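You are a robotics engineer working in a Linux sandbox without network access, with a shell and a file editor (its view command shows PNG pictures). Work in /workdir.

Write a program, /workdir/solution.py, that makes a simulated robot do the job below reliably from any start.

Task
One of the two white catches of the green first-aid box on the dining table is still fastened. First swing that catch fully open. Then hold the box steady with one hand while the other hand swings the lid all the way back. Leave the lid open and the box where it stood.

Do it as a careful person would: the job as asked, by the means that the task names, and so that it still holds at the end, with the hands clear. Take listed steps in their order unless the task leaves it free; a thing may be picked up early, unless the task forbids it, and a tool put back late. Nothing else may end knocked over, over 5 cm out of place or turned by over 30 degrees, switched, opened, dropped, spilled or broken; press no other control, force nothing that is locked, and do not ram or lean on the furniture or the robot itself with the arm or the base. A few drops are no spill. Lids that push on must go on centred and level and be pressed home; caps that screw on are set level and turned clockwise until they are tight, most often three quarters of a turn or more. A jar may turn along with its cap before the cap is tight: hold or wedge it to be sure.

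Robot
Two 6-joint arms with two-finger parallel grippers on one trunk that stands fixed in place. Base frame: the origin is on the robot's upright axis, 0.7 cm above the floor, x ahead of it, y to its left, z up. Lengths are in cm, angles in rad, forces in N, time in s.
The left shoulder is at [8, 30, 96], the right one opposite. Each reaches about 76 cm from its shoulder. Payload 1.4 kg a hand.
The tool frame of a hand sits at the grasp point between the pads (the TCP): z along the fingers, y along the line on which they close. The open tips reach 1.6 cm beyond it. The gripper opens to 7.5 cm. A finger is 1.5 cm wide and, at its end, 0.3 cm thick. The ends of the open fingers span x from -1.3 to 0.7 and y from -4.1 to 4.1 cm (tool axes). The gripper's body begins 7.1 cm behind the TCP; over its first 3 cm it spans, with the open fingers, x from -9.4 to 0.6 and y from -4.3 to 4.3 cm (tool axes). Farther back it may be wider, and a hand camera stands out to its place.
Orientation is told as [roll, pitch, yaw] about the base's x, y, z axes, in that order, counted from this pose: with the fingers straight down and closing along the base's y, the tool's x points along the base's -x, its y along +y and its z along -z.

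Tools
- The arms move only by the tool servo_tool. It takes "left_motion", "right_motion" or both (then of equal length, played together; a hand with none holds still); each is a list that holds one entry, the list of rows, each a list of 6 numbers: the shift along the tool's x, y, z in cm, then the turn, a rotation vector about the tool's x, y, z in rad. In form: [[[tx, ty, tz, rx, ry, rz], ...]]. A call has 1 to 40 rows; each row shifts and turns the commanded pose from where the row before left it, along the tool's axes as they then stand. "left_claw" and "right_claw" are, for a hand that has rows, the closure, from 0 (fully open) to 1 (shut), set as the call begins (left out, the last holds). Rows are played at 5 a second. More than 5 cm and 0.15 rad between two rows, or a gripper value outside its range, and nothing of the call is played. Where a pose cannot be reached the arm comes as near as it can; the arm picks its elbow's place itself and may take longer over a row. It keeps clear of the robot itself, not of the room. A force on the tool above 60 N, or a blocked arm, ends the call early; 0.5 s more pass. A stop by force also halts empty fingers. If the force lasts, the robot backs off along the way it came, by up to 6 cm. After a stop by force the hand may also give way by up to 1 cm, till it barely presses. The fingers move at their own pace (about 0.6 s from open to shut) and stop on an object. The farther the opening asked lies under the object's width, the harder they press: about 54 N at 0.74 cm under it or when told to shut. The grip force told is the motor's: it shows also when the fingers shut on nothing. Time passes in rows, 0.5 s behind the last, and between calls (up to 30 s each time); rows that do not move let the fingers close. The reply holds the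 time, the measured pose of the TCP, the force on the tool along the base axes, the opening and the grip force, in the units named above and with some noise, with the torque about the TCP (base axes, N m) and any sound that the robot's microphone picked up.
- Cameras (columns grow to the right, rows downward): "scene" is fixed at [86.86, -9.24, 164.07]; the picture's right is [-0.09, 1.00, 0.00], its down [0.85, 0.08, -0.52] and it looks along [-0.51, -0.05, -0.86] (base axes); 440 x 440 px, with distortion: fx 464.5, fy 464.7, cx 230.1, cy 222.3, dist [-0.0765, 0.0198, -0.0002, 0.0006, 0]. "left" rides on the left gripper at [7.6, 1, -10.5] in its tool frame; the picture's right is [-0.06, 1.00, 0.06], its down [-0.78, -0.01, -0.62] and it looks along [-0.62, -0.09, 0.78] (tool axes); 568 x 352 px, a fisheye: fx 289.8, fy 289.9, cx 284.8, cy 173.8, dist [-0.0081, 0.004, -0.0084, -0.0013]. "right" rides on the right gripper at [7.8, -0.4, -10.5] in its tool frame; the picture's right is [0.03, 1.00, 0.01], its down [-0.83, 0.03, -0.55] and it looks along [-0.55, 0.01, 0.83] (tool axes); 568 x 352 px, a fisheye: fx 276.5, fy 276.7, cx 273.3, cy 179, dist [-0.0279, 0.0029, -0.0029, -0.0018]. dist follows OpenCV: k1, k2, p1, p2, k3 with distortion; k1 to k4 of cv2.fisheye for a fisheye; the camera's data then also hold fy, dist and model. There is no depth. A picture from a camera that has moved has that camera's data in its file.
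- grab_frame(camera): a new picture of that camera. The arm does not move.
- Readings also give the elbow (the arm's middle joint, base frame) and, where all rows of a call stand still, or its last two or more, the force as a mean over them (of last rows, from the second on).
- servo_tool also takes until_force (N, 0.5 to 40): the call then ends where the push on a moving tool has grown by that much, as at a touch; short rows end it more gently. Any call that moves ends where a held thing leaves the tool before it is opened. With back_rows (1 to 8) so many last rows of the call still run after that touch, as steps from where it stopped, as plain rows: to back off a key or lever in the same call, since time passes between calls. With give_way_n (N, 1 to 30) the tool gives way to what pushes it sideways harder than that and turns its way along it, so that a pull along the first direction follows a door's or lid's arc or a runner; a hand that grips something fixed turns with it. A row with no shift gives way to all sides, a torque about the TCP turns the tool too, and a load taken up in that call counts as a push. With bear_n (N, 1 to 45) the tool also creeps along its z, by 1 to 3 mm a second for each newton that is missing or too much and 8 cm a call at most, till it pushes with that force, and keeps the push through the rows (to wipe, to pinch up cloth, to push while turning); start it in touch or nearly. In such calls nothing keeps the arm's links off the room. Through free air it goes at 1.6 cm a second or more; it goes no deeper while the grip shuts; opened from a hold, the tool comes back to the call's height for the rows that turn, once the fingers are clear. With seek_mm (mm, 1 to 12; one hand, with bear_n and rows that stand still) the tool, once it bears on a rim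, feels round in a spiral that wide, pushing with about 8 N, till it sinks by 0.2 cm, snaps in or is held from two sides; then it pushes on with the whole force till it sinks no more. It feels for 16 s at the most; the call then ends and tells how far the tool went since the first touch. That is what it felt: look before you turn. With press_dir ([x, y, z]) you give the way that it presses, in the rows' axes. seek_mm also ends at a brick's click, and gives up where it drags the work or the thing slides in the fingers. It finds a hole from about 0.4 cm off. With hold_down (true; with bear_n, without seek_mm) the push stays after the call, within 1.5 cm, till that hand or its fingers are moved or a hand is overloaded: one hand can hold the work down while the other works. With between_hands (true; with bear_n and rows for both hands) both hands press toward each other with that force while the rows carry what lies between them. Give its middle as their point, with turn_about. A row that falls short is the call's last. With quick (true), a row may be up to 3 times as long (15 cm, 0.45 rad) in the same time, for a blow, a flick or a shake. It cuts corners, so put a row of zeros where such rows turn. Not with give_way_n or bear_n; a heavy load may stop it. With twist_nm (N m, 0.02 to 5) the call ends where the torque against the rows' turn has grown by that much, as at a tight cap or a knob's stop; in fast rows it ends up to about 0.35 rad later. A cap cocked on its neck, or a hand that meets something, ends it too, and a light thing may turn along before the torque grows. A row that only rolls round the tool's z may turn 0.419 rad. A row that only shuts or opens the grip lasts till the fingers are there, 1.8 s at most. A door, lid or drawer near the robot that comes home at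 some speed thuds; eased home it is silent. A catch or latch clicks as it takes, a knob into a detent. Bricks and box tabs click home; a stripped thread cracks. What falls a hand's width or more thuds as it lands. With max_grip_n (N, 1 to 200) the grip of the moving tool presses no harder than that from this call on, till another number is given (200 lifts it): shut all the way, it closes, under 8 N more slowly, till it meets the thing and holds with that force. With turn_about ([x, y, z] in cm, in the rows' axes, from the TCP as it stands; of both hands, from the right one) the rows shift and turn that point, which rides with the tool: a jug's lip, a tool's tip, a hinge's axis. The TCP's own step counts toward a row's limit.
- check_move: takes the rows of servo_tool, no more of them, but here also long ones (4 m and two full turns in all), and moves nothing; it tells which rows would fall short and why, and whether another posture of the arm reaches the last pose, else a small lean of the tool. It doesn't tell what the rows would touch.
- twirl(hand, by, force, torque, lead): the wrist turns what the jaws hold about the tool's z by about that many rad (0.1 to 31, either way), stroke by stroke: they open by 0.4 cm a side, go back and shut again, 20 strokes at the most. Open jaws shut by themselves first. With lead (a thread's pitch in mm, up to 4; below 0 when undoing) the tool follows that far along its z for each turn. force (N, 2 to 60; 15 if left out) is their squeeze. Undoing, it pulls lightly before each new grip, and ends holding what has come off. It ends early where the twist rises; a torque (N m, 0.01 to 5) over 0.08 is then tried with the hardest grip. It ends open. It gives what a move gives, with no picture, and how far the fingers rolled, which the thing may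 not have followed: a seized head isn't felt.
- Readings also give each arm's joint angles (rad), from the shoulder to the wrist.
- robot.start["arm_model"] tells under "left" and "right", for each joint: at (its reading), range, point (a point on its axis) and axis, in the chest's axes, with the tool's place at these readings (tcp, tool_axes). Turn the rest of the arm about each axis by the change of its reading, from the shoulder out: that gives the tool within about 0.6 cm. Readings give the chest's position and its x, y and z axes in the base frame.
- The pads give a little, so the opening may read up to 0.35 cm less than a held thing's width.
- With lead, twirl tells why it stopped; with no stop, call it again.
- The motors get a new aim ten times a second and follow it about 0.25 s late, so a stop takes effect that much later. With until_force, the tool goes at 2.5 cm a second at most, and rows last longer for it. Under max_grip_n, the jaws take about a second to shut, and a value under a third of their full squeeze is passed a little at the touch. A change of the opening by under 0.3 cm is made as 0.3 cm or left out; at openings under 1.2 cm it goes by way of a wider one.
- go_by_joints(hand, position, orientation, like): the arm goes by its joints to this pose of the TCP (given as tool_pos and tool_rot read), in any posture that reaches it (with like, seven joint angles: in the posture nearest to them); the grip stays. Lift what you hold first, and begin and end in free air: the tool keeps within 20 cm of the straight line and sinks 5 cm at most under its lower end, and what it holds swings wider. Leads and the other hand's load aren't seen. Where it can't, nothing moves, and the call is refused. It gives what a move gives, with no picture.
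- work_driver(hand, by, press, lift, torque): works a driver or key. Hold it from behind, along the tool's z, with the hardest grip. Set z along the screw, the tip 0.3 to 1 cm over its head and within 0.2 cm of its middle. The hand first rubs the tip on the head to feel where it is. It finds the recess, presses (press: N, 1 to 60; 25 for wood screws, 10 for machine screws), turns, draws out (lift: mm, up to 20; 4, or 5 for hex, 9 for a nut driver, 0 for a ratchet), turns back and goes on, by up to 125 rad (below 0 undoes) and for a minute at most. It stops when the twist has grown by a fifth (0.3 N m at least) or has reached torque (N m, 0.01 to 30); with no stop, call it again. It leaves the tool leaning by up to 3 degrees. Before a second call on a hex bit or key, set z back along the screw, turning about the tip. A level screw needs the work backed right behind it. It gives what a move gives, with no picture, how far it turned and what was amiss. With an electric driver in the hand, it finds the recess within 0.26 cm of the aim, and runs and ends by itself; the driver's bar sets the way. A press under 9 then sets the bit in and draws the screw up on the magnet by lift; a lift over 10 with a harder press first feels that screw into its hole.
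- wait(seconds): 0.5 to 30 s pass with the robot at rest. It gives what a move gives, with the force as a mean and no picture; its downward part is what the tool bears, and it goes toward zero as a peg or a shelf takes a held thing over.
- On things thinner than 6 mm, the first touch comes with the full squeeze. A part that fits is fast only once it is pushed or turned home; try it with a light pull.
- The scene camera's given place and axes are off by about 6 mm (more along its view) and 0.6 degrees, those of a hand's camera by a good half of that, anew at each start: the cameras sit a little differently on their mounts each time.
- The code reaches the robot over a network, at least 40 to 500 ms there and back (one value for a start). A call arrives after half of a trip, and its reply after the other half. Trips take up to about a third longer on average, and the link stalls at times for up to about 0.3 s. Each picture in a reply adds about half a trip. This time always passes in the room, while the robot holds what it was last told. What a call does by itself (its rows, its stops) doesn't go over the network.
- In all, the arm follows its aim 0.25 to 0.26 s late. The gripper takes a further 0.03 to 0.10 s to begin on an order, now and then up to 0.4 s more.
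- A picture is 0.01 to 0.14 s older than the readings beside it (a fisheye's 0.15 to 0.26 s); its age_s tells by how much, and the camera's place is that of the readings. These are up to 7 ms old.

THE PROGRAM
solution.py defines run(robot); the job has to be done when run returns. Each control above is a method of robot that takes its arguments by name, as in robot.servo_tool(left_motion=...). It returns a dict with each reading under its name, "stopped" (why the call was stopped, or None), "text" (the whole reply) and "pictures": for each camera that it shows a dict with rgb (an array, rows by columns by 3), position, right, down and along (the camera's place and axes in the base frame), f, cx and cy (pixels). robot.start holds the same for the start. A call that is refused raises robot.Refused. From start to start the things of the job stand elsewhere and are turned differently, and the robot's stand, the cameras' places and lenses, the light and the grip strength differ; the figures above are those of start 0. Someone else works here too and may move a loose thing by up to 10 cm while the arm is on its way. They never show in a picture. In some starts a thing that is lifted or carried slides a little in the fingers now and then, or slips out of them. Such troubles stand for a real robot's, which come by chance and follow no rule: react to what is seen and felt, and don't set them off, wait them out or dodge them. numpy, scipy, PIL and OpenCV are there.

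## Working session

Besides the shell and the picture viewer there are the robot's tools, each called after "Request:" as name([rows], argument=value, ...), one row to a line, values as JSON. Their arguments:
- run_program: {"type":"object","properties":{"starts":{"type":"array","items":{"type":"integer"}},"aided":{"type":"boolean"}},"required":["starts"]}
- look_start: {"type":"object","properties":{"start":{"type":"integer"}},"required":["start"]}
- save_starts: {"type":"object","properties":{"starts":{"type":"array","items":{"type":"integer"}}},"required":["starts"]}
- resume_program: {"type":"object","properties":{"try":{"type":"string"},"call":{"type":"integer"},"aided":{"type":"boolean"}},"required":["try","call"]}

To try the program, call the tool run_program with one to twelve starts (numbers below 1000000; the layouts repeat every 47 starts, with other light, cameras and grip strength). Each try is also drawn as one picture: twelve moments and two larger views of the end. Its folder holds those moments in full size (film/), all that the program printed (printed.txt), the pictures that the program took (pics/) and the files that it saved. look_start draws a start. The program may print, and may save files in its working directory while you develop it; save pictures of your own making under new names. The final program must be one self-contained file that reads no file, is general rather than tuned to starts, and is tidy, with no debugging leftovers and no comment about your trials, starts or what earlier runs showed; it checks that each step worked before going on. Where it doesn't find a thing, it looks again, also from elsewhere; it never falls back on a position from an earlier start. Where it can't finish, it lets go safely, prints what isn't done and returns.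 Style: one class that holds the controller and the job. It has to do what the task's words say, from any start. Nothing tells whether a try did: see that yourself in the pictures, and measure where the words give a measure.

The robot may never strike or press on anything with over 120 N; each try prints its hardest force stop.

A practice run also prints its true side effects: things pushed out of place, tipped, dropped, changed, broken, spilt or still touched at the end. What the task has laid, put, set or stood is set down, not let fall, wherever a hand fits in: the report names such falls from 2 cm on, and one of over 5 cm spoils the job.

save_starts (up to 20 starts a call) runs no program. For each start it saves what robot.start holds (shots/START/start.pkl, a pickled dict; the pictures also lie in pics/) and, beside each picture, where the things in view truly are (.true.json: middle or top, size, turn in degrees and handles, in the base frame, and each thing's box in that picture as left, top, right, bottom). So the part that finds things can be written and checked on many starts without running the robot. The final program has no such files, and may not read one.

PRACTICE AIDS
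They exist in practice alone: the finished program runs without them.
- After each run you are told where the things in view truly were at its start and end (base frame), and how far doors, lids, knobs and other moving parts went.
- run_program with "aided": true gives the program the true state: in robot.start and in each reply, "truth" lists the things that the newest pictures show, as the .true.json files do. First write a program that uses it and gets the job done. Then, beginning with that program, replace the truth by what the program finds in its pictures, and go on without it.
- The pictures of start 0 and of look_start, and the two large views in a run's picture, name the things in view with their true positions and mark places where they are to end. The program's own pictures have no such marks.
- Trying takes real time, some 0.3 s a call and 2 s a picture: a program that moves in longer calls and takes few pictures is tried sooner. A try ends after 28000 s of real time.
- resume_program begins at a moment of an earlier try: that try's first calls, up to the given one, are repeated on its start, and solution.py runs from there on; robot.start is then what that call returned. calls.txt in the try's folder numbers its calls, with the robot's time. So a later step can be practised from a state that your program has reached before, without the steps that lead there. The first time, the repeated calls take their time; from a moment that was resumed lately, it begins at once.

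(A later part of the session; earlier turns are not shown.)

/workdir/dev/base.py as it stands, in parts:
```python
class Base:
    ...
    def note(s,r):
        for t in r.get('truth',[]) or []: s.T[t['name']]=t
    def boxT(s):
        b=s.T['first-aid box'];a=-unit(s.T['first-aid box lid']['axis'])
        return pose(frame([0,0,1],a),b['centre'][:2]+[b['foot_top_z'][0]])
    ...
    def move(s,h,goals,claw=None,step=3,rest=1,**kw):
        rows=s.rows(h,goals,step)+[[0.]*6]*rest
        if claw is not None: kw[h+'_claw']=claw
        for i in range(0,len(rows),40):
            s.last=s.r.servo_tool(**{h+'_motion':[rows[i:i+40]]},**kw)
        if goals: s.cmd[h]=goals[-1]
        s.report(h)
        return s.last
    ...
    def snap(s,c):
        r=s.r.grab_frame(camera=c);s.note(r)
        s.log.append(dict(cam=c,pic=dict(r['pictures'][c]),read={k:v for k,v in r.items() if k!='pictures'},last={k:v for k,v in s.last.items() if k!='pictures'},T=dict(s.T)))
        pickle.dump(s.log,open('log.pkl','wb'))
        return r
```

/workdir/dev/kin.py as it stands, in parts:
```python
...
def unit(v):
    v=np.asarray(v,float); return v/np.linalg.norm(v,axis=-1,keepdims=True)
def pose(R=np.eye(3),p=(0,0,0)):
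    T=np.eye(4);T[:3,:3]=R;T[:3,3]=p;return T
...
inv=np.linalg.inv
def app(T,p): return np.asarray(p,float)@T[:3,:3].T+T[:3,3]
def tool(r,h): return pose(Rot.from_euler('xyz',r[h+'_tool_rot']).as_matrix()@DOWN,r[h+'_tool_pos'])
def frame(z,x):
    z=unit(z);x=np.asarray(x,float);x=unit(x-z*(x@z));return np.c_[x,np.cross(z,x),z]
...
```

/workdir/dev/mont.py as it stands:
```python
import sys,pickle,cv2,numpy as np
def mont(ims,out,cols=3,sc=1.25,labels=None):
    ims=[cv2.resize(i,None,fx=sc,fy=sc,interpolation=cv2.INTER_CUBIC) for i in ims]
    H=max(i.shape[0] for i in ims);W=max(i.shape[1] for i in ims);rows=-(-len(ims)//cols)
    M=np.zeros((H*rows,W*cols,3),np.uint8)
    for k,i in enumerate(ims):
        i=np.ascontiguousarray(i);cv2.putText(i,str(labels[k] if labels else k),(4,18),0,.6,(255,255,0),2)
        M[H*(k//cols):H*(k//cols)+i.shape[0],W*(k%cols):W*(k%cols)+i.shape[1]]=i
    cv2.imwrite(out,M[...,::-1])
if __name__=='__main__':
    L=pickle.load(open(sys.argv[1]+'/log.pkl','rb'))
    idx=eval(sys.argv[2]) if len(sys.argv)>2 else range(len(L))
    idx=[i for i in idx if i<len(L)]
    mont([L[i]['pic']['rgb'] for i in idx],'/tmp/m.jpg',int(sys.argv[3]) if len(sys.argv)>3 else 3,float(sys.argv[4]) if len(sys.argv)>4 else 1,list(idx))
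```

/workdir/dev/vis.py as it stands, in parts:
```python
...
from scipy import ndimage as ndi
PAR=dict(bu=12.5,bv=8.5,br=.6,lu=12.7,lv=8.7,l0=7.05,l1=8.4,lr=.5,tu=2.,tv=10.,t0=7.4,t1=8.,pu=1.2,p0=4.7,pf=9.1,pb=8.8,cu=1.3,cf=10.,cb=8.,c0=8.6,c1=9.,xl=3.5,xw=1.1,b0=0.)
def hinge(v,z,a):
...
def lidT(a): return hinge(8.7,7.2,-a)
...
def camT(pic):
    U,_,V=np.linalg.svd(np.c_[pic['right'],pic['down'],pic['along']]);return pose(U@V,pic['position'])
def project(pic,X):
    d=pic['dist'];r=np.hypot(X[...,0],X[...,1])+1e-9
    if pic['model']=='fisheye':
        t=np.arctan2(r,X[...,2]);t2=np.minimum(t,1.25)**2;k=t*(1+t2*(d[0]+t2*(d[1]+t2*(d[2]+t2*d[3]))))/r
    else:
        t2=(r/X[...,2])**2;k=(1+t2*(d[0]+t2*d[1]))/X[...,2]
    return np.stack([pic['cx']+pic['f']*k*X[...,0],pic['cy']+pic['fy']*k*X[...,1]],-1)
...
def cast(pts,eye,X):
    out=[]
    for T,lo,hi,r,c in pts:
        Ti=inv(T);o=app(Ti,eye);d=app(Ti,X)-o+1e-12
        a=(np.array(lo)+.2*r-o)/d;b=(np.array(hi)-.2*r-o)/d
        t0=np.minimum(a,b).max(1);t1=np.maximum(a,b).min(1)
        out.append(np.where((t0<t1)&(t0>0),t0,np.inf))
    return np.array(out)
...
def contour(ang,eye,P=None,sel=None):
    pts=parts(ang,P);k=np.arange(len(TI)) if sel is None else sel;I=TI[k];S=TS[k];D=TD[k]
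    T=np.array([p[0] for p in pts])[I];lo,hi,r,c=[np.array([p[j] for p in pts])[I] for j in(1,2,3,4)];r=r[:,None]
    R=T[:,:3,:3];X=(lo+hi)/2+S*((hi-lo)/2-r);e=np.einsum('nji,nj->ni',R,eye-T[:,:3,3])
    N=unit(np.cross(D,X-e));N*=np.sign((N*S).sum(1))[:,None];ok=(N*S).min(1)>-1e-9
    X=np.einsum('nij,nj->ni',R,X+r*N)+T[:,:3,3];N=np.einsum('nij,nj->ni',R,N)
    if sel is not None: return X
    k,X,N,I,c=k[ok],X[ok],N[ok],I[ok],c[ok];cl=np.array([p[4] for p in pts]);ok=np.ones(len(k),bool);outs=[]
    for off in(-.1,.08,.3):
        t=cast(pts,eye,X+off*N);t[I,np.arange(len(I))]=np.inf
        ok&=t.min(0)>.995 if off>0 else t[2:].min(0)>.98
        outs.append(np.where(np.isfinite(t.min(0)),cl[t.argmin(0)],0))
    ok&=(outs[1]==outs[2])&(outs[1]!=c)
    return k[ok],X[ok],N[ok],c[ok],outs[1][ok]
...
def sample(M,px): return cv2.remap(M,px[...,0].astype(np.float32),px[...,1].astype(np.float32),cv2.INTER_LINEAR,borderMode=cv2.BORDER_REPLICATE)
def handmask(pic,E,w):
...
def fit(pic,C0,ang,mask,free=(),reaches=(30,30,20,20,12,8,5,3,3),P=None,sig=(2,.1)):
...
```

View /tmp/m.jpg

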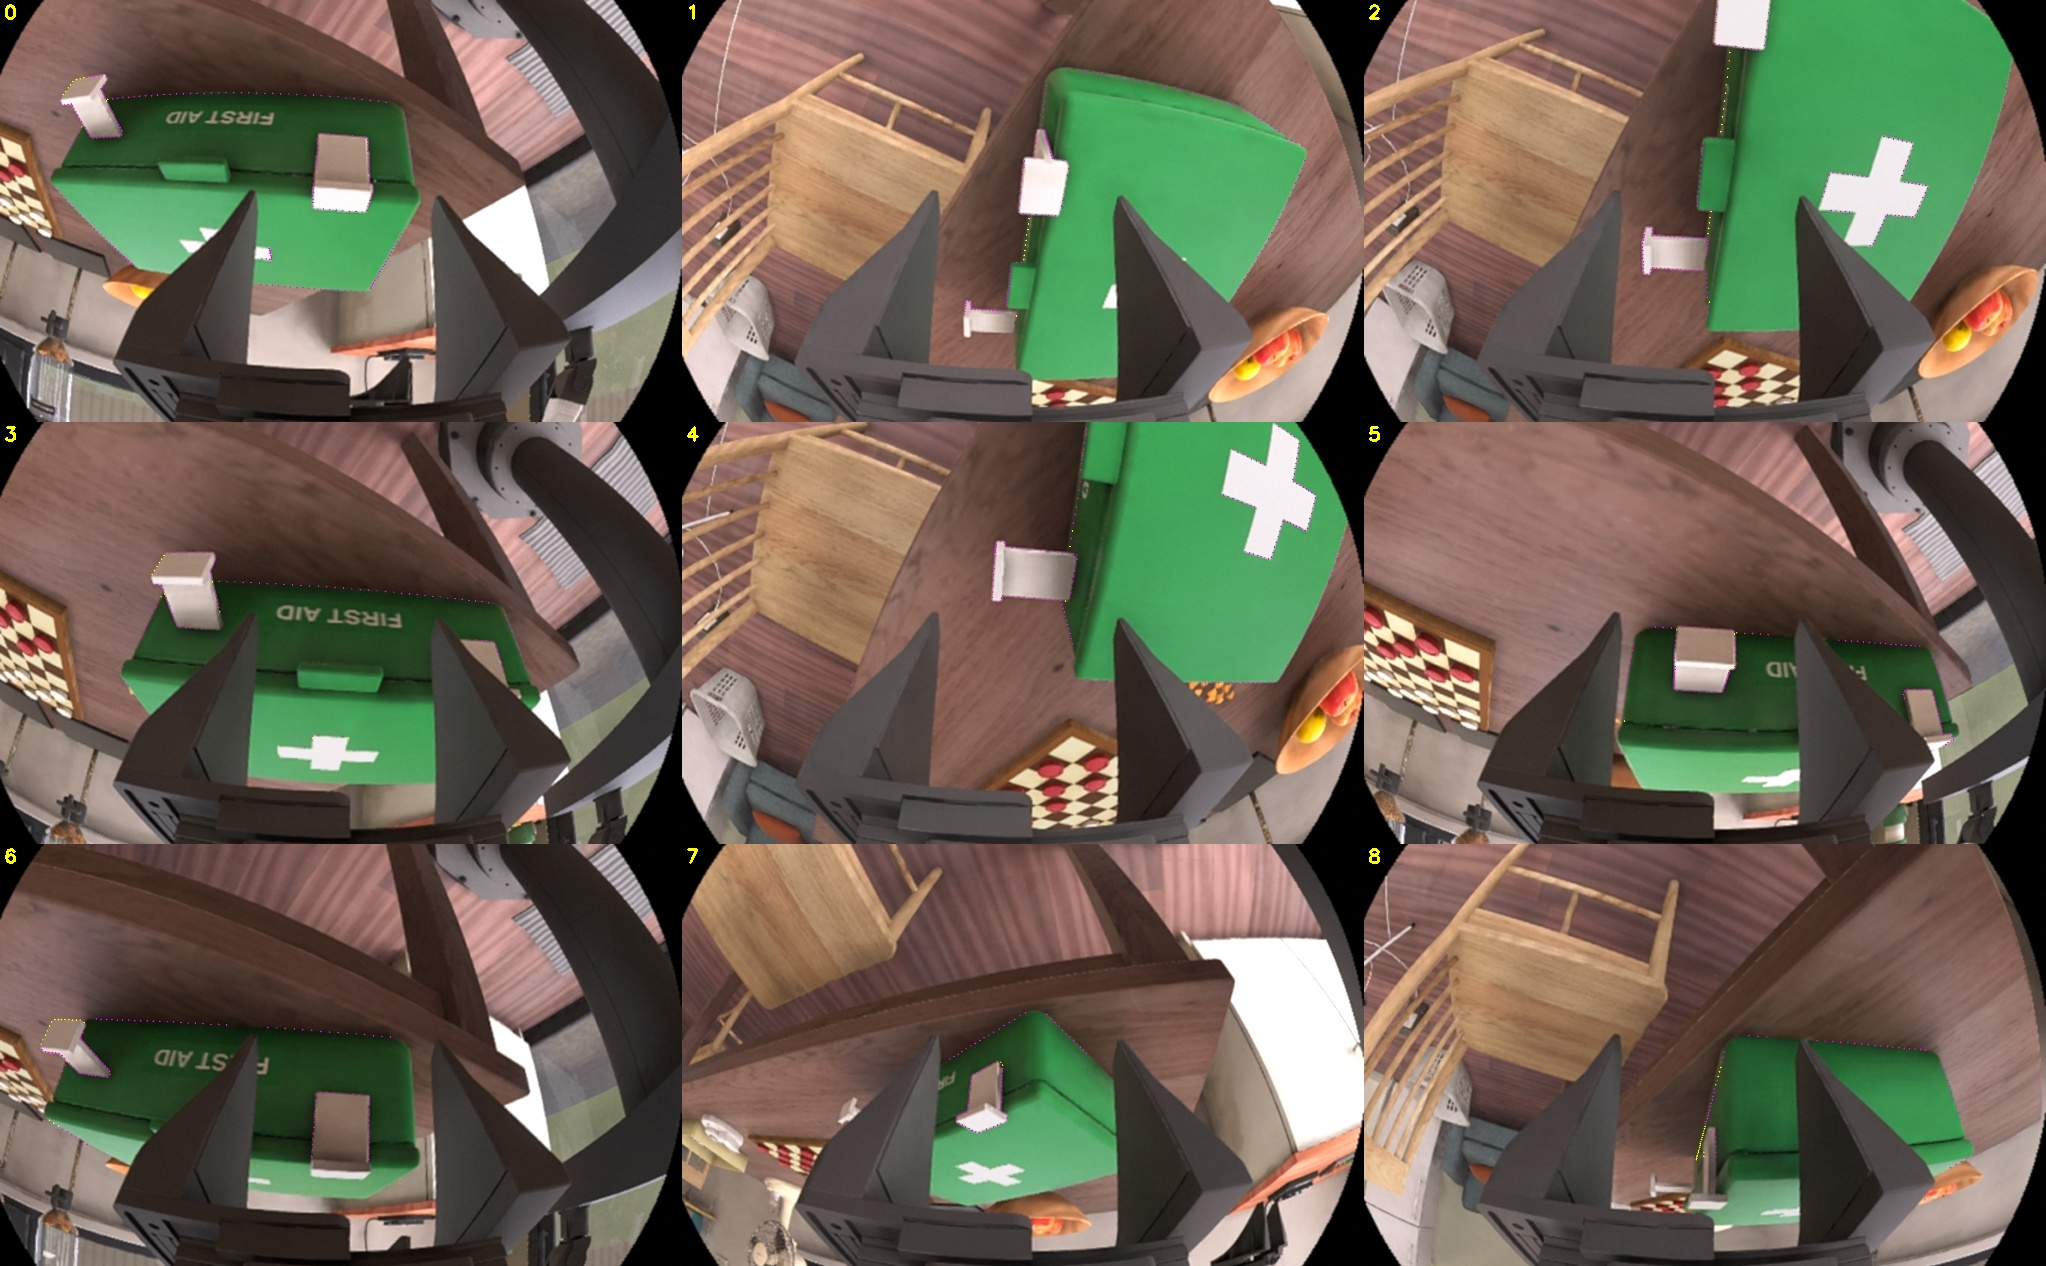

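```bash
cd /workdir/dev; python3 - <<'E'
s=open('vis.py').read()
s=s.replace("PAR=dict(bu=12.5,bv=8.5,br=.6,lu=12.7,lv=8.7,l0=7.05,l1=8.4,lr=.5,tu=2.,tv=10.,t0=7.4,t1=8.,pu=1.2,p0=4.7,pf=9.1,pb=8.8,cu=1.3,cf=10.,cb=8.,c0=8.6,c1=9.,xl=3.5,xw=1.1,b0=0.)",
"PAR=dict(bu=12.5,bv=8.5,br=1.2,lu=12.5,lv=8.5,l0=7.03,l1=8.4,lr=.5,tu=2.,tv=10.,t0=7.4,t1=8.,pu=1.4,p0=4.65,pf=9.1,pb=8.72,cu=1.4,cf=10.,cb=8.02,c0=8.53,c1=9.03,xl=3.52,xw=1.13,b0=0.)")
s=s.replace("r=r[:,None]\n","r=r[:,None];r0=r;r=np.where((I==0)[:,None]&(D[:,2:]==0),0,r)\n").replace("X=(lo+hi)/2+S*((hi-lo)/2-r);","X=(lo+hi)/2+S*((hi-lo)/2-np.where(D>0,r0,r));")
s=s.replace("a=(np.array(lo)+.2*r-o)/d;b=(np.array(hi)-.2*r-o)/d","r=r if r<1 else 0;a=(np.array(lo)+.2*r-o)/d;b=(np.array(hi)-.2*r-o)/d")
open('vis.py','w').write(s)
E
python3 t2.py | tail -15
cat > t3.py <<'E'
exec(open('kin.py').read());exec(open('vis.py').read())
from mont import mont
np.set_printoptions(precision=2,suppress=True,linewidth=160)
ims=[]
for h in ['right','left']:
  acc=[];Es=[]
  for s in range(40):
    d=pickle.load(open(f'../shots/{s}/start.pkl','rb'));pic=d['pictures'][h];E=inv(tool(d,h))@camT(pic);Es.append(np.r_[E[:3,3],E[:3,2],pic['f'],pic['rgb'].shape[:2]])
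    a,b=np.meshgrid(np.arange(-8,8,.04),np.arange(3,-7,-.04));o=[]
    for X in [np.dstack([0*a+.7,a,b]),np.dstack([a,0*a-3.75,b])[:,:260],np.dstack([a,0*a+3.75,b])[:,:260]]:
        o.append(sample(pic['rgb'],project(pic,app(inv(E),X))))
    acc.append(np.hstack(o))
  print(np.mean(Es,0),np.min(Es,0),np.max(Es,0),sep='\n')
  im=(255*(np.median(acc,0)/255)**.6).astype(np.uint8);im[::25,::5]=255;im[::5,0:400:25]=255;im[::5,400:660:25]=255;im[::5,660::25]=255
  ims.append(im)
mont(ims,'/tmp/m.jpg',1,1.6)
E
python3 t3.py
```

```text
{'bu': 12.47, 'bv': 8.44, 'br': 1.27, 'lu': 12.47, 'lv': 8.45, 'l0': 6.98, 'l1': 8.35, 'lr': 0.48, 'tu': 1.99, 'tv': 9.98, 't0': 7.41, 't1': 7.94, 'pu': 1.4, 'p0': 4.6, 'pf': 9.14, 'pb': 8.71, 'cu': 1.42, 'cf': 10.01, 'cb': 8.02, 'c0': 8.5, 'c1': 9.0, 'xl': 3.53, 'xw': 1.13, 'b0': 0.28}
{'bu': 12.46, 'bv': 8.41, 'br': 1.21, 'lu': 12.47, 'lv': 8.45, 'l0': 6.86, 'l1': 8.35, 'lr': 0.5, 'tu': 1.99, 'tv': 9.99, 't0': 7.41, 't1': 7.95, 'pu': 1.4, 'p0': 4.61, 'pf': 9.14, 'pb': 8.71, 'cu': 1.41, 'cf': 10.01, 'cb': 8.02, 'c0': 8.5, 'c1': 9.0, 'xl': 3.52, 'xw': 1.13, 'b0': 0.27}
0 194 0.97 0.17 [ 0.68  0.51 -0.26] [ 0.3  -1.23  1.83] 0.13
1 237 0.95 0.18 [0.67 0.51 0.13] [-0.22 -1.9   1.99] 0.11
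2 152 0.93 0.14 [ 0.24 -0.47 -0.32] [-0.09 -1.31  2.11] 0.09
3 213 0.95 0.16 [ 0.23 -0.36 -0.32] [-0.23 -1.27  2.2 ] 0.09
4 114 0.93 0.16 [ 0.68  0.56 -0.03] [-0.52 -1.48  2.04] 0.08
5 184 0.97 0.13 [ 0.21 -0.34 -0.33] [-0.41 -1.13  2.25] 0.09
6 121 0.98 0.18 [ 0.73  0.6  -0.1 ] [ 0.07 -1.79  2.09] 0.08
7 138 0.86 0.18 [0.8  0.47 0.06] [-0.29 -2.27  1.24] 0.08
8 83 0.99 0.13 [ 0.64 -0.14  0.07] [ 0.02 -1.23  1.84] 0.08
9 82 0.68 0.21 [ 0.25 -0.42  0.08] [-0.15 -0.57  1.6 ] 0.08
10 203 0.94 0.17 [ 0.25 -0.41 -0.  ] [-0.62 -0.75  1.89] 0.22
11 202 0.98 0.13 [-0.07 -0.61 -0.32] [2.04 0.16 1.68] 0.17
12 255 1.0 0.14 [ 0.42 -0.11 -0.39] [ 0.19 -1.46  2.16] 0.18
[  8.13  -0.89 -10.79  -0.62   0.06   0.78 281.3  352.   568.  ]
[  7.52  -1.47 -11.07  -0.68  -0.01   0.73 252.2  352.   568.  ]
[  8.72  -0.25 -10.46  -0.54   0.12   0.83 303.7  352.   568.  ]
[  8.37   0.61 -10.69  -0.61  -0.06   0.79 278.15 352.   568.  ]
[  7.67   0.1  -11.04  -0.68  -0.12   0.74 250.2  352.   568.  ]
[  9.07   1.34 -10.39  -0.53   0.01   0.84 306.   352.   568.  ]
```

View /tmp/m.jpg

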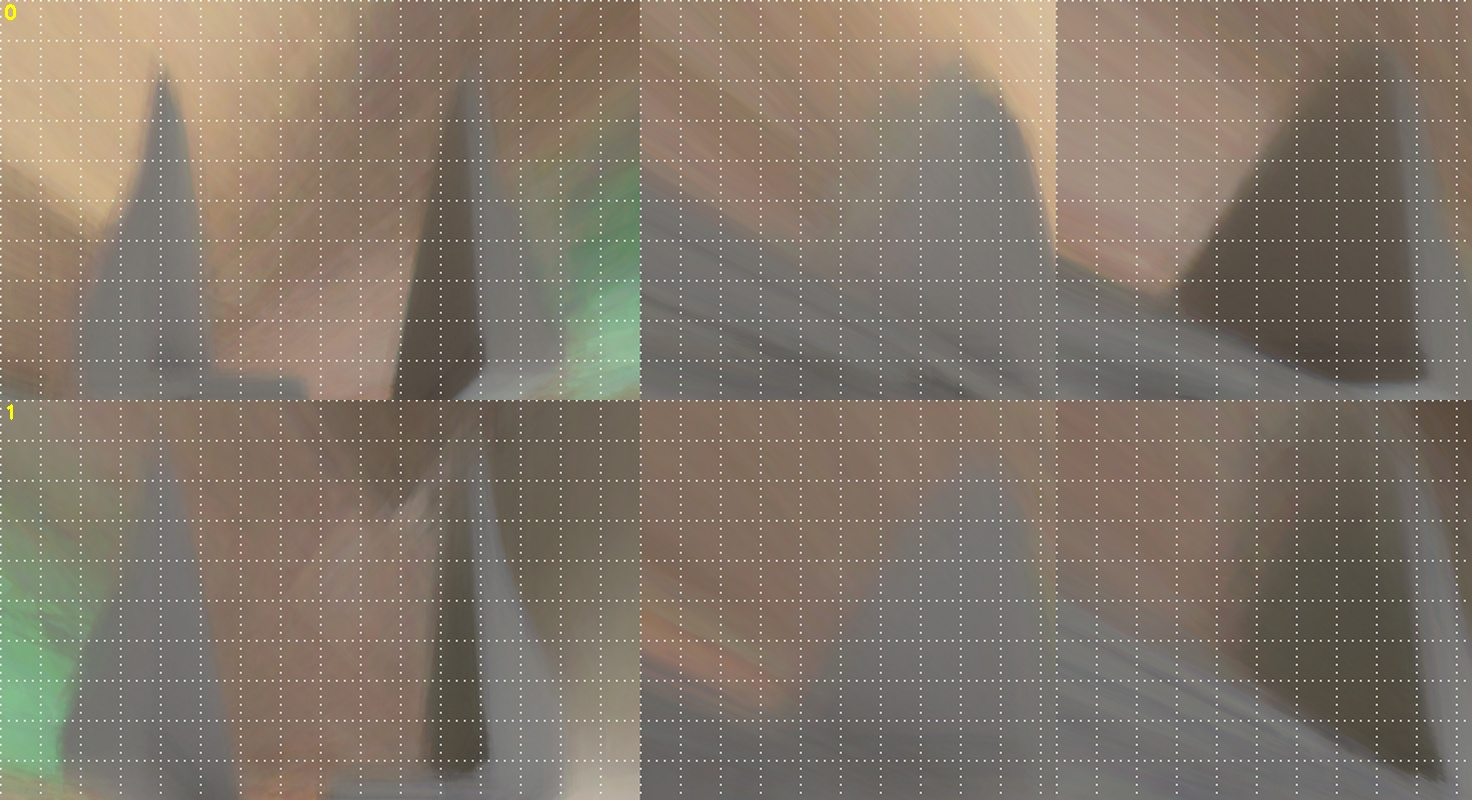

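```bash
cd /workdir/dev; cat > t4.py <<'E'
exec(open('kin.py').read());exec(open('vis.py').read())
from mont import mont
from scipy.optimize import minimize
np.set_printoptions(precision=2,suppress=True,linewidth=160)
Z=np.array([1.3,.5,-.5,-1.5,-2.5,-3.5])
par=np.r_[[4.02,4.2,4.45,4.85,5.35,5.9],[4.02,4.2,4.45,4.85,5.35,5.9],[-.6,-1.6,-2.4,-3.2,-4.1,-5],[-.6,-1.6,-2.4,-3.2,-4.1,-5],1.55]
def outline(par,h):
    X=[];N=[];z=np.linspace(1.3,-3.5,25);zi=np.linspace(1.3,-1.5,15)
    for i,s in enumerate((-1,1)):
        s*=1 if h=='right' else -1
        for c in(np.c_[0*z+.65,s*np.interp(-z,-Z,par[6*i:][:6]),z],np.c_[np.interp(-zi,-Z,par[12+6*i:][:6]),0*zi+s*3.75,zi],np.c_[[.65]*4,s*np.linspace(3.78,3.92,4),[par[-1]]*4]):
            X.append(c);N.append(np.gradient(c,axis=0))
    return np.vstack(X),np.vstack(N)
def grads(pic):
    im=np.log(cv2.GaussianBlur(pic['rgb'].astype(np.float32),(0,0),.9)+20);m=im.mean(2,keepdims=True);im=m+3*(im-m)
    return cv2.Sobel(im,-1,1,0)/8,cv2.Sobel(im,-1,0,1)/8
def score(pic,E,G,X,N,D):
    Ei=inv(E);t=unit(project(pic,app(Ei,X+.1*N))-project(pic,app(Ei,X)));p=project(pic,app(Ei,X[None]-D[:,None]))
    g=np.linalg.norm(sample(G[0],p)*t[:,1:]-sample(G[1],p)*t[:,:1],axis=2)
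    return (g/(g+.1)).mean(1)
data=[]
for h in['right','left']:
  for s in range(40):
    d=pickle.load(open(f'../shots/{s}/start.pkl','rb'));pic=d['pictures'][h];data.append((h,pic,inv(tool(d,h))@camT(pic),grads(pic)))
grid=np.mgrid[-8:9,-8:9,-8:9].reshape(3,-1).T
for rnd in range(3):
    Ds=[];sc=[]
    for h,pic,E,G in data:
        X,N=outline(par,h);D=np.zeros(3)
        for st in(.1,.02):
            S=score(pic,E,G,X,N,D+grid*st);D=D+grid[S.argmax()]*st
        Ds.append(D);sc.append(S.max())
    Ds=np.array(Ds);print(Ds[:40].mean(0),Ds[40:].mean(0),Ds.std(0),np.abs(Ds).max(0),np.mean(sc),np.min(sc))
    if rnd==2:break
    Dc=Ds-Ds.mean(0)
    f=lambda p:-np.mean([score(pic,E,G,*O[h],D[None])[0] for O in[{k:outline(p,k) for k in('left','right')}] for (h,pic,E,G),D in zip(data,Dc)])
    for it in range(3):
      for i in range(len(par)):
        ds=np.linspace(-.2,.2,11)*(3 if 12<=i<24 else 1)/(it+1);e=np.eye(len(par))[i];par=par+e*ds[np.argmin([f(par+e*d)+1e-6*abs(d) for d in ds])]
    print(par[:24].reshape(4,6),par[-1])
ims=[]
for i in np.argsort(sc)[:9]:
    h,pic,E,G=data[i];im=cv2.resize(pic['rgb'],None,fx=2,fy=2);print(i,Ds[i],sc[i])
    for u in project(pic,app(inv(E),outline(par,h)[0]-Ds[i])): cv2.circle(im,tuple(np.round(u*2+.5).astype(int).tolist()),1,(255,0,255),-1)
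    ims.append(im[150:600,200:900])
mont(ims,'/tmp/m.jpg',3,.9)
E
time python3 t4.py
```

```text
[0.05 0.07 0.43] [-0.17  0.05  0.44] [0.32 0.22 0.33] [0.68 0.6  0.96] 0.5978398006359349 0.44858160769138417
[[ 4.11  4.26  4.42  4.7   5.11  5.55]
 [ 4.15  4.3   4.45  4.73  5.16  5.59]
 [-0.62 -1.48 -2.08 -2.62 -4.1  -5.  ]
 [-0.56 -1.3  -2.08 -2.72 -4.1  -5.  ]] 1.5766666666666667
[0.09 0.08 0.04] [-0.13  0.05  0.06] [0.32 0.22 0.35] [0.68 0.58 0.78] 0.6878798148052052 0.562102346751468
[[ 4.11  4.25  4.42  4.69  5.11  5.53]
 [ 4.15  4.3   4.46  4.73  5.17  5.57]
 [-0.68 -1.48 -2.08 -2.64 -4.1  -5.  ]
 [-0.56 -1.3  -2.08 -2.72 -4.1  -5.  ]] 1.5766666666666667
[0.08 0.08 0.04] [-0.13  0.04  0.06] [0.32 0.22 0.35] [0.68 0.58 0.78] 0.6879306568344116 0.5622064331559901
58 [0.2  0.32 0.54] 0.5622064331559901
68 [-0.24 -0.04  0.1 ] 0.582536316213239
70 [-0.22  0.18 -0.66] 0.6087312849286941
78 [-0.6  -0.46  0.06] 0.6105570097063376
51 [-0.12  0.06 -0.32] 0.612069044035373
50 [ 0.2   0.18 -0.08] 0.6166988089471549
40 [-0.6  -0.18  0.58] 0.6186393089514323
75 [-0.24 -0.06 -0.24] 0.633860536835953
69 [-0.14  0.1  -0.7 ] 0.6346267238494998
real	0m33.437s
user	0m31.072s
sys	0m2.719s
```

View /tmp/m.jpg

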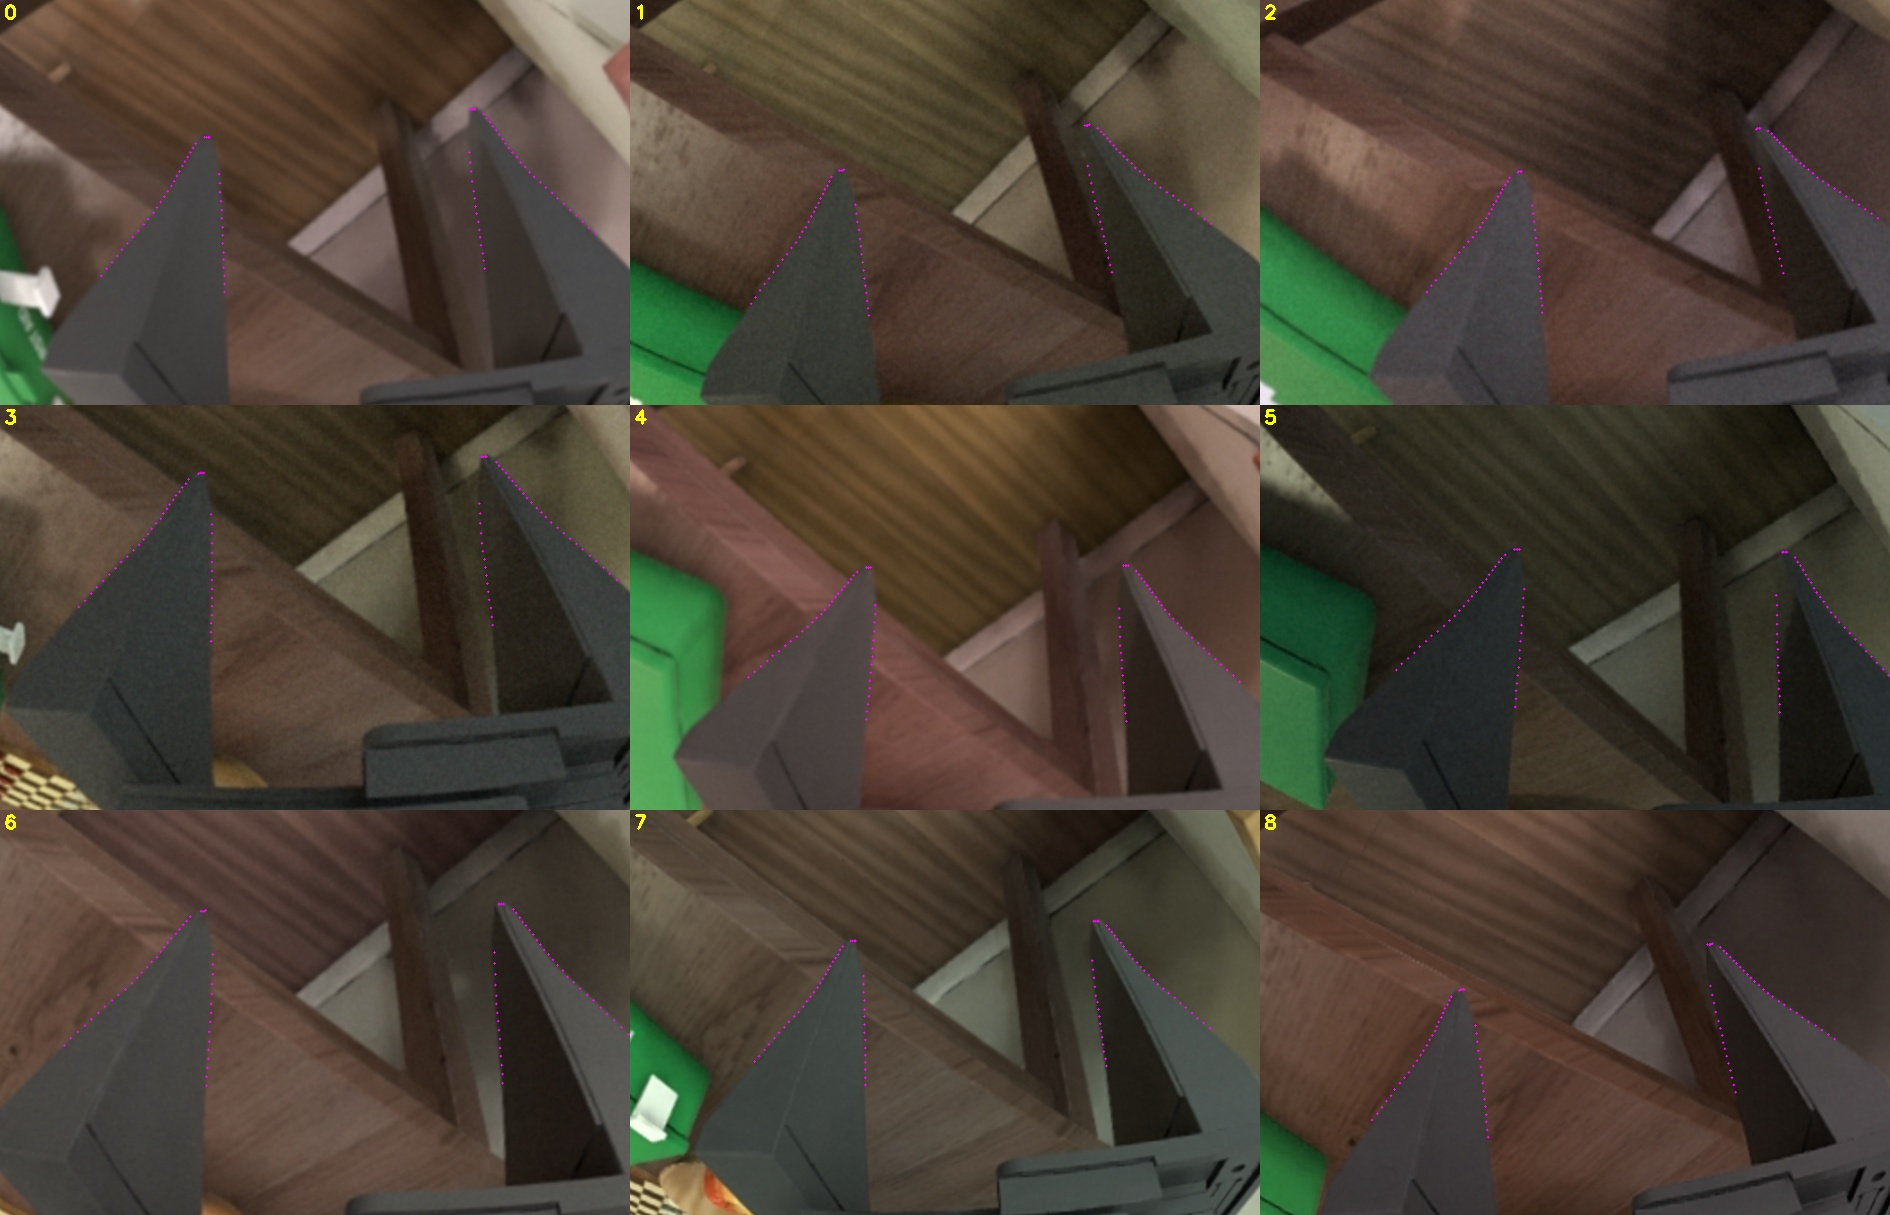

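```bash
cd /workdir/dev; sed -i 's/^PAR=.*/PAR=dict(bu=12.48,bv=8.46,br=1.2,lu=12.48,lv=8.47,l0=7.0,l1=8.37,lr=.5,tu=2.,tv=10.,t0=7.4,t1=7.97,pu=1.4,p0=4.62,pf=9.13,pb=8.71,cu=1.41,cf=10.01,cb=8.02,c0=8.51,c1=9.01,xl=3.52,xw=1.13,b0=0.28)/' vis.py
cat >> vis.py <<'E'
def outline():
    X=[];N=[];Z=np.array([1.3,.5,-.5,-1.5,-2.5,-3.5]);z=np.linspace(1.3,-3.5,25);zi=z[:15]
    for s in(-1,1):
        for c in(np.c_[0*z+.65,s*np.interp(-z,-Z,[4.13,4.27,4.44,4.71,5.14,5.55]),z],np.c_[np.interp(-zi,-Z[:4],[-.62,-1.39,-2.08,-2.68]),0*zi+s*3.75,zi],np.c_[[.65]*4,s*np.linspace(3.78,3.92,4),[1.58]*4]):
            X.append(c);N.append(np.gradient(c,axis=0))
    return np.vstack(X),np.vstack(N)
def handeye(pic,E):
    im=np.log(cv2.GaussianBlur(pic['rgb'].astype(np.float32),(0,0),.9)+20);m=im.mean(2,keepdims=True);im=m+3*(im-m)
    G=cv2.Sobel(im,-1,1,0)/8,cv2.Sobel(im,-1,0,1)/8;X,N=outline();Ei=inv(E)
    t=unit(project(pic,app(Ei,X+.1*N))-project(pic,app(Ei,X)));grid=np.mgrid[-10:11,-10:11,-10:11].reshape(3,-1).T;D=np.zeros(3)
    for st in(.1,.02):
        Ds=D+grid*st;p=project(pic,app(Ei,X[None]-Ds[:,None]))
        g=np.linalg.norm(sample(G[0],p)*t[:,1:]-sample(G[1],p)*t[:,:1],axis=2);D=Ds[(g/(g+.1)).mean(1).argmax()]
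    return pose(p=D)@E
E
cat > base2.py <<'E'
np.set_printoptions(precision=2,suppress=True,linewidth=200)
TIP=np.array([.1,0,1.6])
def P(p,z,x,pt=TIP):
    R=frame(z,x);return pose(R,p-R@pt)
class B2(Base):
    def __init__(s,robot):
        super().__init__(robot);s.E={};s.B={};s.ang=np.array([0,np.pi/2,0.])
        for h in s.cmd:
            pic=s.last['pictures'][h];s.E[h]=handeye(pic,inv(tool(s.last,h))@camT(pic));s.B[h]=s.boxT()
        s.B0=s.boxT()
    def report(s,h):
        r=s.last;Bi=inv(s.B[h]);s.note(r)
        print(h[0],'t',r['clock'],'tip',app(Bi@tool(r,h),TIP),'cmd',app(Bi@s.cmd[h],TIP),'F',Bi[:3,:3]@r[h+'_wrist_force'],'w',r[h+'_grip_width'],r[h+'_gripper_force'],r['stopped'],[(k,v) for k,v in r.items() if 'sound' in k or 'heard' in k])
    def loc(s,h,upd=True):
        r=s.snap(h);pic=r['pictures'][h];M=tool(s.last,h)
        ang=np.radians([s.T['first-aid box '+k]['now'] for k in('left catch','right catch','lid')])
        C,a,f=fit(pic,inv(s.B[h])@M@s.E[h],ang,handmask(pic,s.E[h],s.last[h+'_grip_width']))
        s.log[-1].update(C=C,E=s.E[h],ang=ang,B=s.B[h])
        if upd:s.B[h]=M@s.E[h]@inv(C)
        b=s.T['first-aid box']
        print('   LOC',len(s.log)-1,h,f['n'],round(f['good'],2),'tip',app(C@inv(s.E[h]),TIP),'ang',np.degrees(ang),'box',app(inv(s.B0),b['centre']),b['yaw'],b['tilt'])
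    def go(s,h,Gs,**kw): return s.move(h,[s.B[h]@G for G in Gs],**kw)
    def settle(s,h,G,n=4):
        G=s.B[h]@G
        for i in range(n):
            M=tool(s.last,h)
            if np.linalg.norm(app(M,TIP)-app(G,TIP))<.1:break
            s.move(h,[G@inv(M)@s.cmd[h]],step=1)
    def rel(s,h,d,**kw): return s.move(h,[pose(p=s.B[h][:3,:3]@d)@s.cmd[h]],**kw)
E
cat > e2.py <<'E'
def run(robot):
    s=B2(robot);h='right';z=[0,0,-1];x=[-1,0,0]
    s.go(h,[P([-8,-7,13],z,x)],claw=1);s.loc(h)
    s.settle(h,P([-8,-7,9.5],z,x));s.loc(h)
    s.settle(h,P([-8,-7,8.55],z,x));s.loc(h)
    for d in [[0,-1,0],[0,-.5,0],[0,-.5,0],[0,-.5,0],[0,-.5,-.1],[0,-.7,-.5],[0,-.7,-1],[0,-.4,-1],[0,0,-1],[0,0,-.5],[0,0,-.5]]:
        s.rel(h,d,step=.3);s.loc(h,False)
    print(s.last['text'])
    s.go(h,[P([-8,-11.3,6],z,x),P([-8,-11.3,12],z,x)]);s.loc(h)
    z=[.3,1,-.6];x=[0,0,1]
    z=[0,.35,-1];x=[0,-1,0]
    s.go(h,[P([0,-10,12],z,x)],claw=.15);s.loc(h)
    s.settle(h,P([0,-9.6,9],z,x));s.loc(h)
    s.settle(h,P([0,-9.35,7.1],z,x));s.loc(h)
    s.move(h,[],claw=1,rest=6,max_grip_n=15);s.loc(h,False)
    p=np.array([0,-9.4,7.7])
    for a in [2,4,7,12,20]:
        q=app(lidT(np.radians(a)),[0,-9.4,7.7]);s.rel(h,q-p,step=.4);p=q;s.loc(h,False)
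    s.snap('scene')
    s.move(h,[],claw=.2,rest=4);s.loc(h,False);s.snap('left')
E
cat kin.py vis.py base.py base2.py e2.py > ../solution.py
```

```text
(no output)
```

Request:
run_program(starts=[0], aided=true)

```text
start 0: the program ran to its end; ended at 69 s after 62 calls; force stops 0; side effects: none; picture: runs/004_start0/film.png
truly, at the start (base frame, cm): first-aid box left catch middle [39.4, -18.5, 81.8], turned to 0.0 degrees (shut 0.0, open 90.0); first-aid box middle [50.0, -12.9, 77.8], turned -21.0 degrees; first-aid box lid middle [50.0, -13.0, 82.0], turned to -0.0 degrees (shut 0.0, open 100.0); first-aid box right catch middle [53.4, -26.7, 79.0], turned to 90.0 degrees (shut 0.0, open 90.0); saline bottle middle [42.8, -14.5, 77.6], turned -21.0 degrees; saline bottle middle [39.7, -13.3, 77.6], turned -21.0 degrees; bandage roll middle [47.4, -7.3, 77.2]; bandage roll middle [43.1, -5.6, 77.2]; plaster pack middle [56.7, -12.2, 75.9], turned -18.0 degrees; right charger bay spring contact middle [43.3, 61.0, 83.5], slid to -0.0 (shut 0.0, open 0.3); battery charger middle [42.8, 64.6, 82.8], turned -48.0 degrees; draughts piece middle [78.4, -29.6, 75.9], turned 125.0 degrees; draughts piece middle [79.0, -24.4, 75.9], turned 125.0 degrees; apple middle [76.7, 9.7, 78.9], turned 137.0 degrees
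truly, at the end (base frame, cm): first-aid box left catch middle [38.5, -21.3, 81.8], turned to 0.1 degrees (shut 0.0, open 90.0); first-aid box middle [48.4, -14.6, 77.8], turned -14.0 degrees; first-aid box lid middle [48.4, -14.7, 82.0], turned to -0.0 degrees (shut 0.0, open 100.0); first-aid box right catch middle [53.3, -27.9, 79.0], turned to 90.0 degrees (shut 0.0, open 90.0); bandage roll middle [45.2, -9.5, 77.2]; plaster pack middle [55.0, -13.2, 75.9], turned -11.0 degrees; bandage roll middle [40.7, -8.3, 77.2]; right charger bay spring contact middle [43.3, 61.0, 83.5], slid to -0.0 (shut 0.0, open 0.3); draughts piece middle [79.0, -24.4, 75.9], turned 125.0 degrees; draughts piece middle [78.4, -29.6, 75.9], turned 125.0 degrees; battery charger middle [42.8, 64.6, 82.8], turned -48.0 degrees; draughts piece middle [84.2, -24.9, 75.9], turned 125.0 degrees; draughts piece middle [83.6, -30.1, 75.9], turned 125.0 degrees; draughts piece middle [83.1, -35.3, 75.9], turned 125.0 degrees; apple middle [76.7, 9.7, 78.9], turned 137.0 degrees; draughts piece middle [88.8, -30.6, 75.9], turned 125.0 degrees
truly, parts that move: first-aid box left catch turns from 0 (shut) to 90 (open) degrees: 0 at the start, 0 to 0.2 on the way, 0.1 at the end; first-aid box lid turns from 0 (shut) to 100 (open) degrees: -0 at the start, -0 to 0.3 on the way, -0 at the end; first-aid box right catch turns from 0 (shut) to 90 (open) degrees: 90 at the start, 90 to 90 on the way, 90 at the end; right charger bay spring contact slides from 0 (shut) to 3 (open) mm: -0 at the start, -0 to -0 on the way, -0 at the end
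34 0.1 None []
   LOC 15 right 276 0.98 tip [ -0.26 -10.2   12.16] ang [ 0. 90. -0.] box [-0.61 -2.36  3.5 ] -16.0 0
r t 41.4 tip [ 0.28 -9.82  9.49] cmd [ 0.2  -9.58  8.87] F [-1.1  -0.34  1.46] w 6.34 0.1 None []
r t 42.7 tip [-0.01 -9.57  8.67] cmd [-0.09 -9.36  8.38] F [-6.79 -2.36 -0.64] w 6.34 0.0 None []
r t 43.9 tip [-0.11 -9.51  8.68] cmd [-0.08 -9.39  8.7 ] F [-1.5  -1.52 -0.26] w 6.34 0.1 None []
r t 45.1 tip [-0.09 -9.53  8.69] cmd [ 0.03 -9.48  9.03] F [3.15 0.99 0.01] w 6.34 0.2 None []
   LOC 16 right 240 0.96 tip [-0.09 -9.74  8.61] ang [ 0. 90. -0.] box [-0.61 -2.36  3.5 ] -16.0 0
r t 46.9 tip [ 0.23 -9.24  7.96] cmd [ 0.13 -9.3   7.44] F [ 0.57 -0.74  2.42] w 6.34 0.0 None []
r t 48.1 tip [ 0.1  -9.3   7.46] cmd [-0.12 -9.42  6.58] F [-0.44 -0.63  3.39] w 6.34 0.1 None []
r t 49.2 tip [ 0.03 -9.38  7.26] cmd [-0.23 -9.47  6.22] F [-4.84 -1.9   2.65] w 6.34 0.0 None []
r t 50.4 tip [ 0.13 -9.49  7.01] cmd [-0.27 -9.43  6.07] F [-4.24 -2.13  2.67] w 6.34 0.0 None []
   LOC 17 right 192 0.96 tip [ 0.05 -9.53  7.08] ang [ 0. 90. -0.] box [-0.65 -2.27  3.5 ] -16.0 0
r t 54.4 tip [-0.02 -9.53  6.85] cmd [-0.34 -9.48  6.13] F [-2.44 -0.82  2.32] w 3.98 16.5 None []
   LOC 18 right 194 0.95 tip [-0.06 -9.65  6.83] ang [ 0. 90. -0.] box [-0.68 -2.18  3.5 ] -15.0 0
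r t 56.3 tip [ 0.01 -9.56  6.91] cmd [-0.34 -9.45  6.77] F [-5.2  -1.93 -2.08] w 3.98 16.7 None []
   LOC 19 right 194 0.95 tip [-0.06 -9.64  6.87] ang [ 0.  90.   0.1] box [-0.68 -2.18  3.5 ] -15.0 0
r t 58.2 tip [-0.   -9.55  7.03] cmd [-0.34 -9.4   7.4 ] F [-4.1  -2.25 -3.74] w 3.98 16.5 None []
   LOC 20 right 193 0.94 tip [-0.06 -9.64  6.94] ang [ 0.  90.   0.3] box [-0.68 -2.18  3.5 ] -15.0 0
r t 60.2 tip [-0.09 -9.56  7.24] cmd [-0.34 -9.28  8.34] F [-1.6  -1.4  -5.05] w 3.98 16.4 None []
   LOC 21 right 193 0.95 tip [-0.06 -9.63  6.95] ang [ 0.1 90.   0.3] box [-0.65 -2.27  3.6 ] -15.0 1
r t 62.5 tip [-0.12 -9.37  8.23] cmd [-0.34 -8.98  9.89] F [ 0.01 -1.03 -6.3 ] w 3.98 16.5 None []
   LOC 22 right 212 0.92 tip [-0.05 -9.59  6.93] ang [ 0.1 90.   0.3] box [-0.74 -2.3   4.1 ] -15.0 4
r t 65.3 tip [-0.3  -8.61 10.3 ] cmd [-0.34 -8.21 12.29] F [ 1.85 -0.57 -6.24] w 3.98 16.4 None []
   LOC 23 right 240 0.98 tip [-0.05 -9.49  6.91] ang [ 0.2 90.   0.3] box [-0.87 -2.25  5.  ] -14.0 11
r t 68.0 tip [-0.51 -8.55 11.  ] cmd [-0.34 -8.21 12.29] F [ 2.1  -0.12 -2.33] w 5.98 0.2 None []
   LOC 25 right 267 0.97 tip [-0.32 -8.77 10.89] ang [ 0.1 90.  -0. ] box [-0.91 -2.15  3.5 ] -14.0 0
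```

```bash
cd /workdir; head -42 runs/004_start0/printed.txt; python3 dev/mont.py runs/004_start0 "[2,4,7,10,13,18]" 3 1.1
```

```text
r t 2.2 tip [-7.86 -6.96 13.34] cmd [-8. -7. 13.] F [-4.64 -3.01 -0.8 ] w 0.0 38.1 None []
   LOC 0 right 181 1.0 tip [-7.76 -6.89 13.4 ] ang [ 0. 90. -0.] box [0.  0.  3.5] -21.0 0
r t 4.4 tip [-7.98 -6.98  9.69] cmd [-8.14 -7.04  9.16] F [ 0.74 -0.35  1.91] w 0.0 38.1 None []
r t 5.6 tip [-8.01 -7.04  9.37] cmd [-8.17 -7.06  8.97] F [-1.38 -0.35  0.57] w 0.0 38.0 None []
r t 6.8 tip [-8.04 -7.01  9.38] cmd [-8.15 -7.02  9.11] F [-0.19 -0.08  0.3 ] w 0.0 38.1 None []
r t 7.9 tip [-8.03 -7.02  9.38] cmd [-8.11 -7.01  9.23] F [-0.51 -0.1   0.29] w 0.0 38.0 None []
   LOC 1 right 115 0.99 tip [-8.21 -6.99  9.41] ang [ 0. 90. -0.] box [0.  0.  3.5] -21.0 0
r t 9.5 tip [-7.88 -6.84  8.94] cmd [-8.08 -6.99  8.4 ] F [-1.44 -1.24  0.06] w 0.0 38.2 None []
r t 10.6 tip [-8.   -6.99  8.49] cmd [-8.21 -7.15  8.01] F [-3.02 -1.67  1.22] w 0.0 37.8 None []
   LOC 2 right 106 0.99 tip [-8.06 -6.96  8.48] ang [ 0. 90. -0.] box [0.  0.  3.5] -21.0 0
r t 12.9 tip [-8.03 -7.07  8.47] cmd [-8.27 -8.12  8.01] F [2.21 4.72 2.37] w 0.0 37.7 None []
   LOC 3 right 108 0.99 tip [-8.04 -6.98  8.47] ang [ 0. 90. -0.] box [ 0.03 -0.09  3.5 ] -20.0 0
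r t 14.8 tip [-7.97 -7.38  8.48] cmd [-8.27 -8.62  8.01] F [5.34 7.41 1.55] w 0.0 37.9 None []
   LOC 4 right 111 1.0 tip [-8.01 -7.08  8.47] ang [ 0. 90. -0.] box [-0.02 -0.22  3.5 ] -20.0 0
r t 16.6 tip [-7.93 -7.9   8.5 ] cmd [-8.27 -9.12  8.01] F [1.65 4.27 2.05] w 0.0 37.5 None []
   LOC 5 right 116 0.99 tip [-7.97 -7.23  8.39] ang [ 0. 90. -0.] box [-0.05 -0.44  3.5 ] -20.0 0
r t 18.4 tip [-7.95 -8.47  8.47] cmd [-8.27 -9.62  8.01] F [2.69 3.83 2.18] w 0.0 37.9 None []
   LOC 6 right 113 1.0 tip [-7.99 -7.25  8.45] ang [ 0. 90. -0.] box [-0.19 -0.92  3.5 ] -19.0 0
r t 20.2 tip [-7.93 -8.93  8.45] cmd [ -8.27 -10.12   7.91] F [3.46 5.34 2.5 ] w 0.0 37.7 None []
   LOC 7 right 116 0.99 tip [-7.99 -7.31  8.44] ang [ 0. 90. -0.] box [-0.31 -1.18  3.5 ] -18.0 0
r t 22.2 tip [-7.92 -9.28  8.42] cmd [ -8.27 -10.82   7.41] F [2.09 4.04 5.16] w 0.0 37.4 None []
   LOC 8 right 122 0.98 tip [-7.95 -7.33  8.39] ang [ 0. 90. -0.] box [-0.39 -1.53  3.5 ] -18.0 0
r t 24.6 tip [-7.88 -9.39  8.38] cmd [ -8.27 -11.52   6.41] F [ 2.03  4.38 10.37] w 0.0 37.7 None []
   LOC 9 right 116 0.99 tip [-7.98 -7.33  8.44] ang [ 0. 90. -0.] box [-0.39 -1.53  3.5 ] -17.0 0
r t 26.8 tip [-7.88 -9.4   8.33] cmd [ -8.27 -11.92   5.41] F [ 2.12  4.13 14.87] w 0.0 38.4 None []
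   LOC 10 right 121 0.98 tip [-7.97 -7.34  8.42] ang [ 0. 90. -0.] box [-0.39 -1.53  3.5 ] -17.0 0
r t 29.0 tip [-7.87 -9.4   8.28] cmd [ -8.27 -11.92   4.41] F [-0.75  1.68 18.59] w 0.0 37.7 None []
   LOC 11 right 116 0.99 tip [-7.97 -7.34  8.43] ang [ 0. 90. -0.] box [-0.39 -1.53  3.5 ] -17.0 0
r t 30.8 tip [-7.87 -9.39  8.26] cmd [ -8.27 -11.92   3.91] F [-0.39  1.64 22.  ] w 0.0 38.0 None []
   LOC 12 right 116 0.98 tip [-7.98 -7.34  8.44] ang [ 0. 90. -0.] box [-0.39 -1.53  3.5 ] -17.0 0
r t 32.7 tip [-7.9  -9.39  8.24] cmd [ -8.27 -11.92   3.41] F [ 0.58  1.83 23.03] w 0.0 37.8 None []
   LOC 13 right 116 0.97 tip [-7.98 -7.34  8.45] ang [ 0. 90. -0.] box [-0.39 -1.53  3.5 ] -17.0 0
clock: 32.7
left_tool_pos: [39.75, 29.95, 88.53]
left_tool_rot: [0.007, -0.002, -0.01]
left_wrist_force: [0.1, -0.6, 0.4]
left_moment: [0.0, -0.02, 0.02]
left_grip_width: 7.5
left_gripper_force: 0.1
left_joint angles: [0.005, 0.466, 0.0, 1.627, 1.045, 1.578, -0.005]
left_elbow: [19.89, 29.88, 119.6]
right_tool_pos: [39.25, -19.29, 84.04]
```

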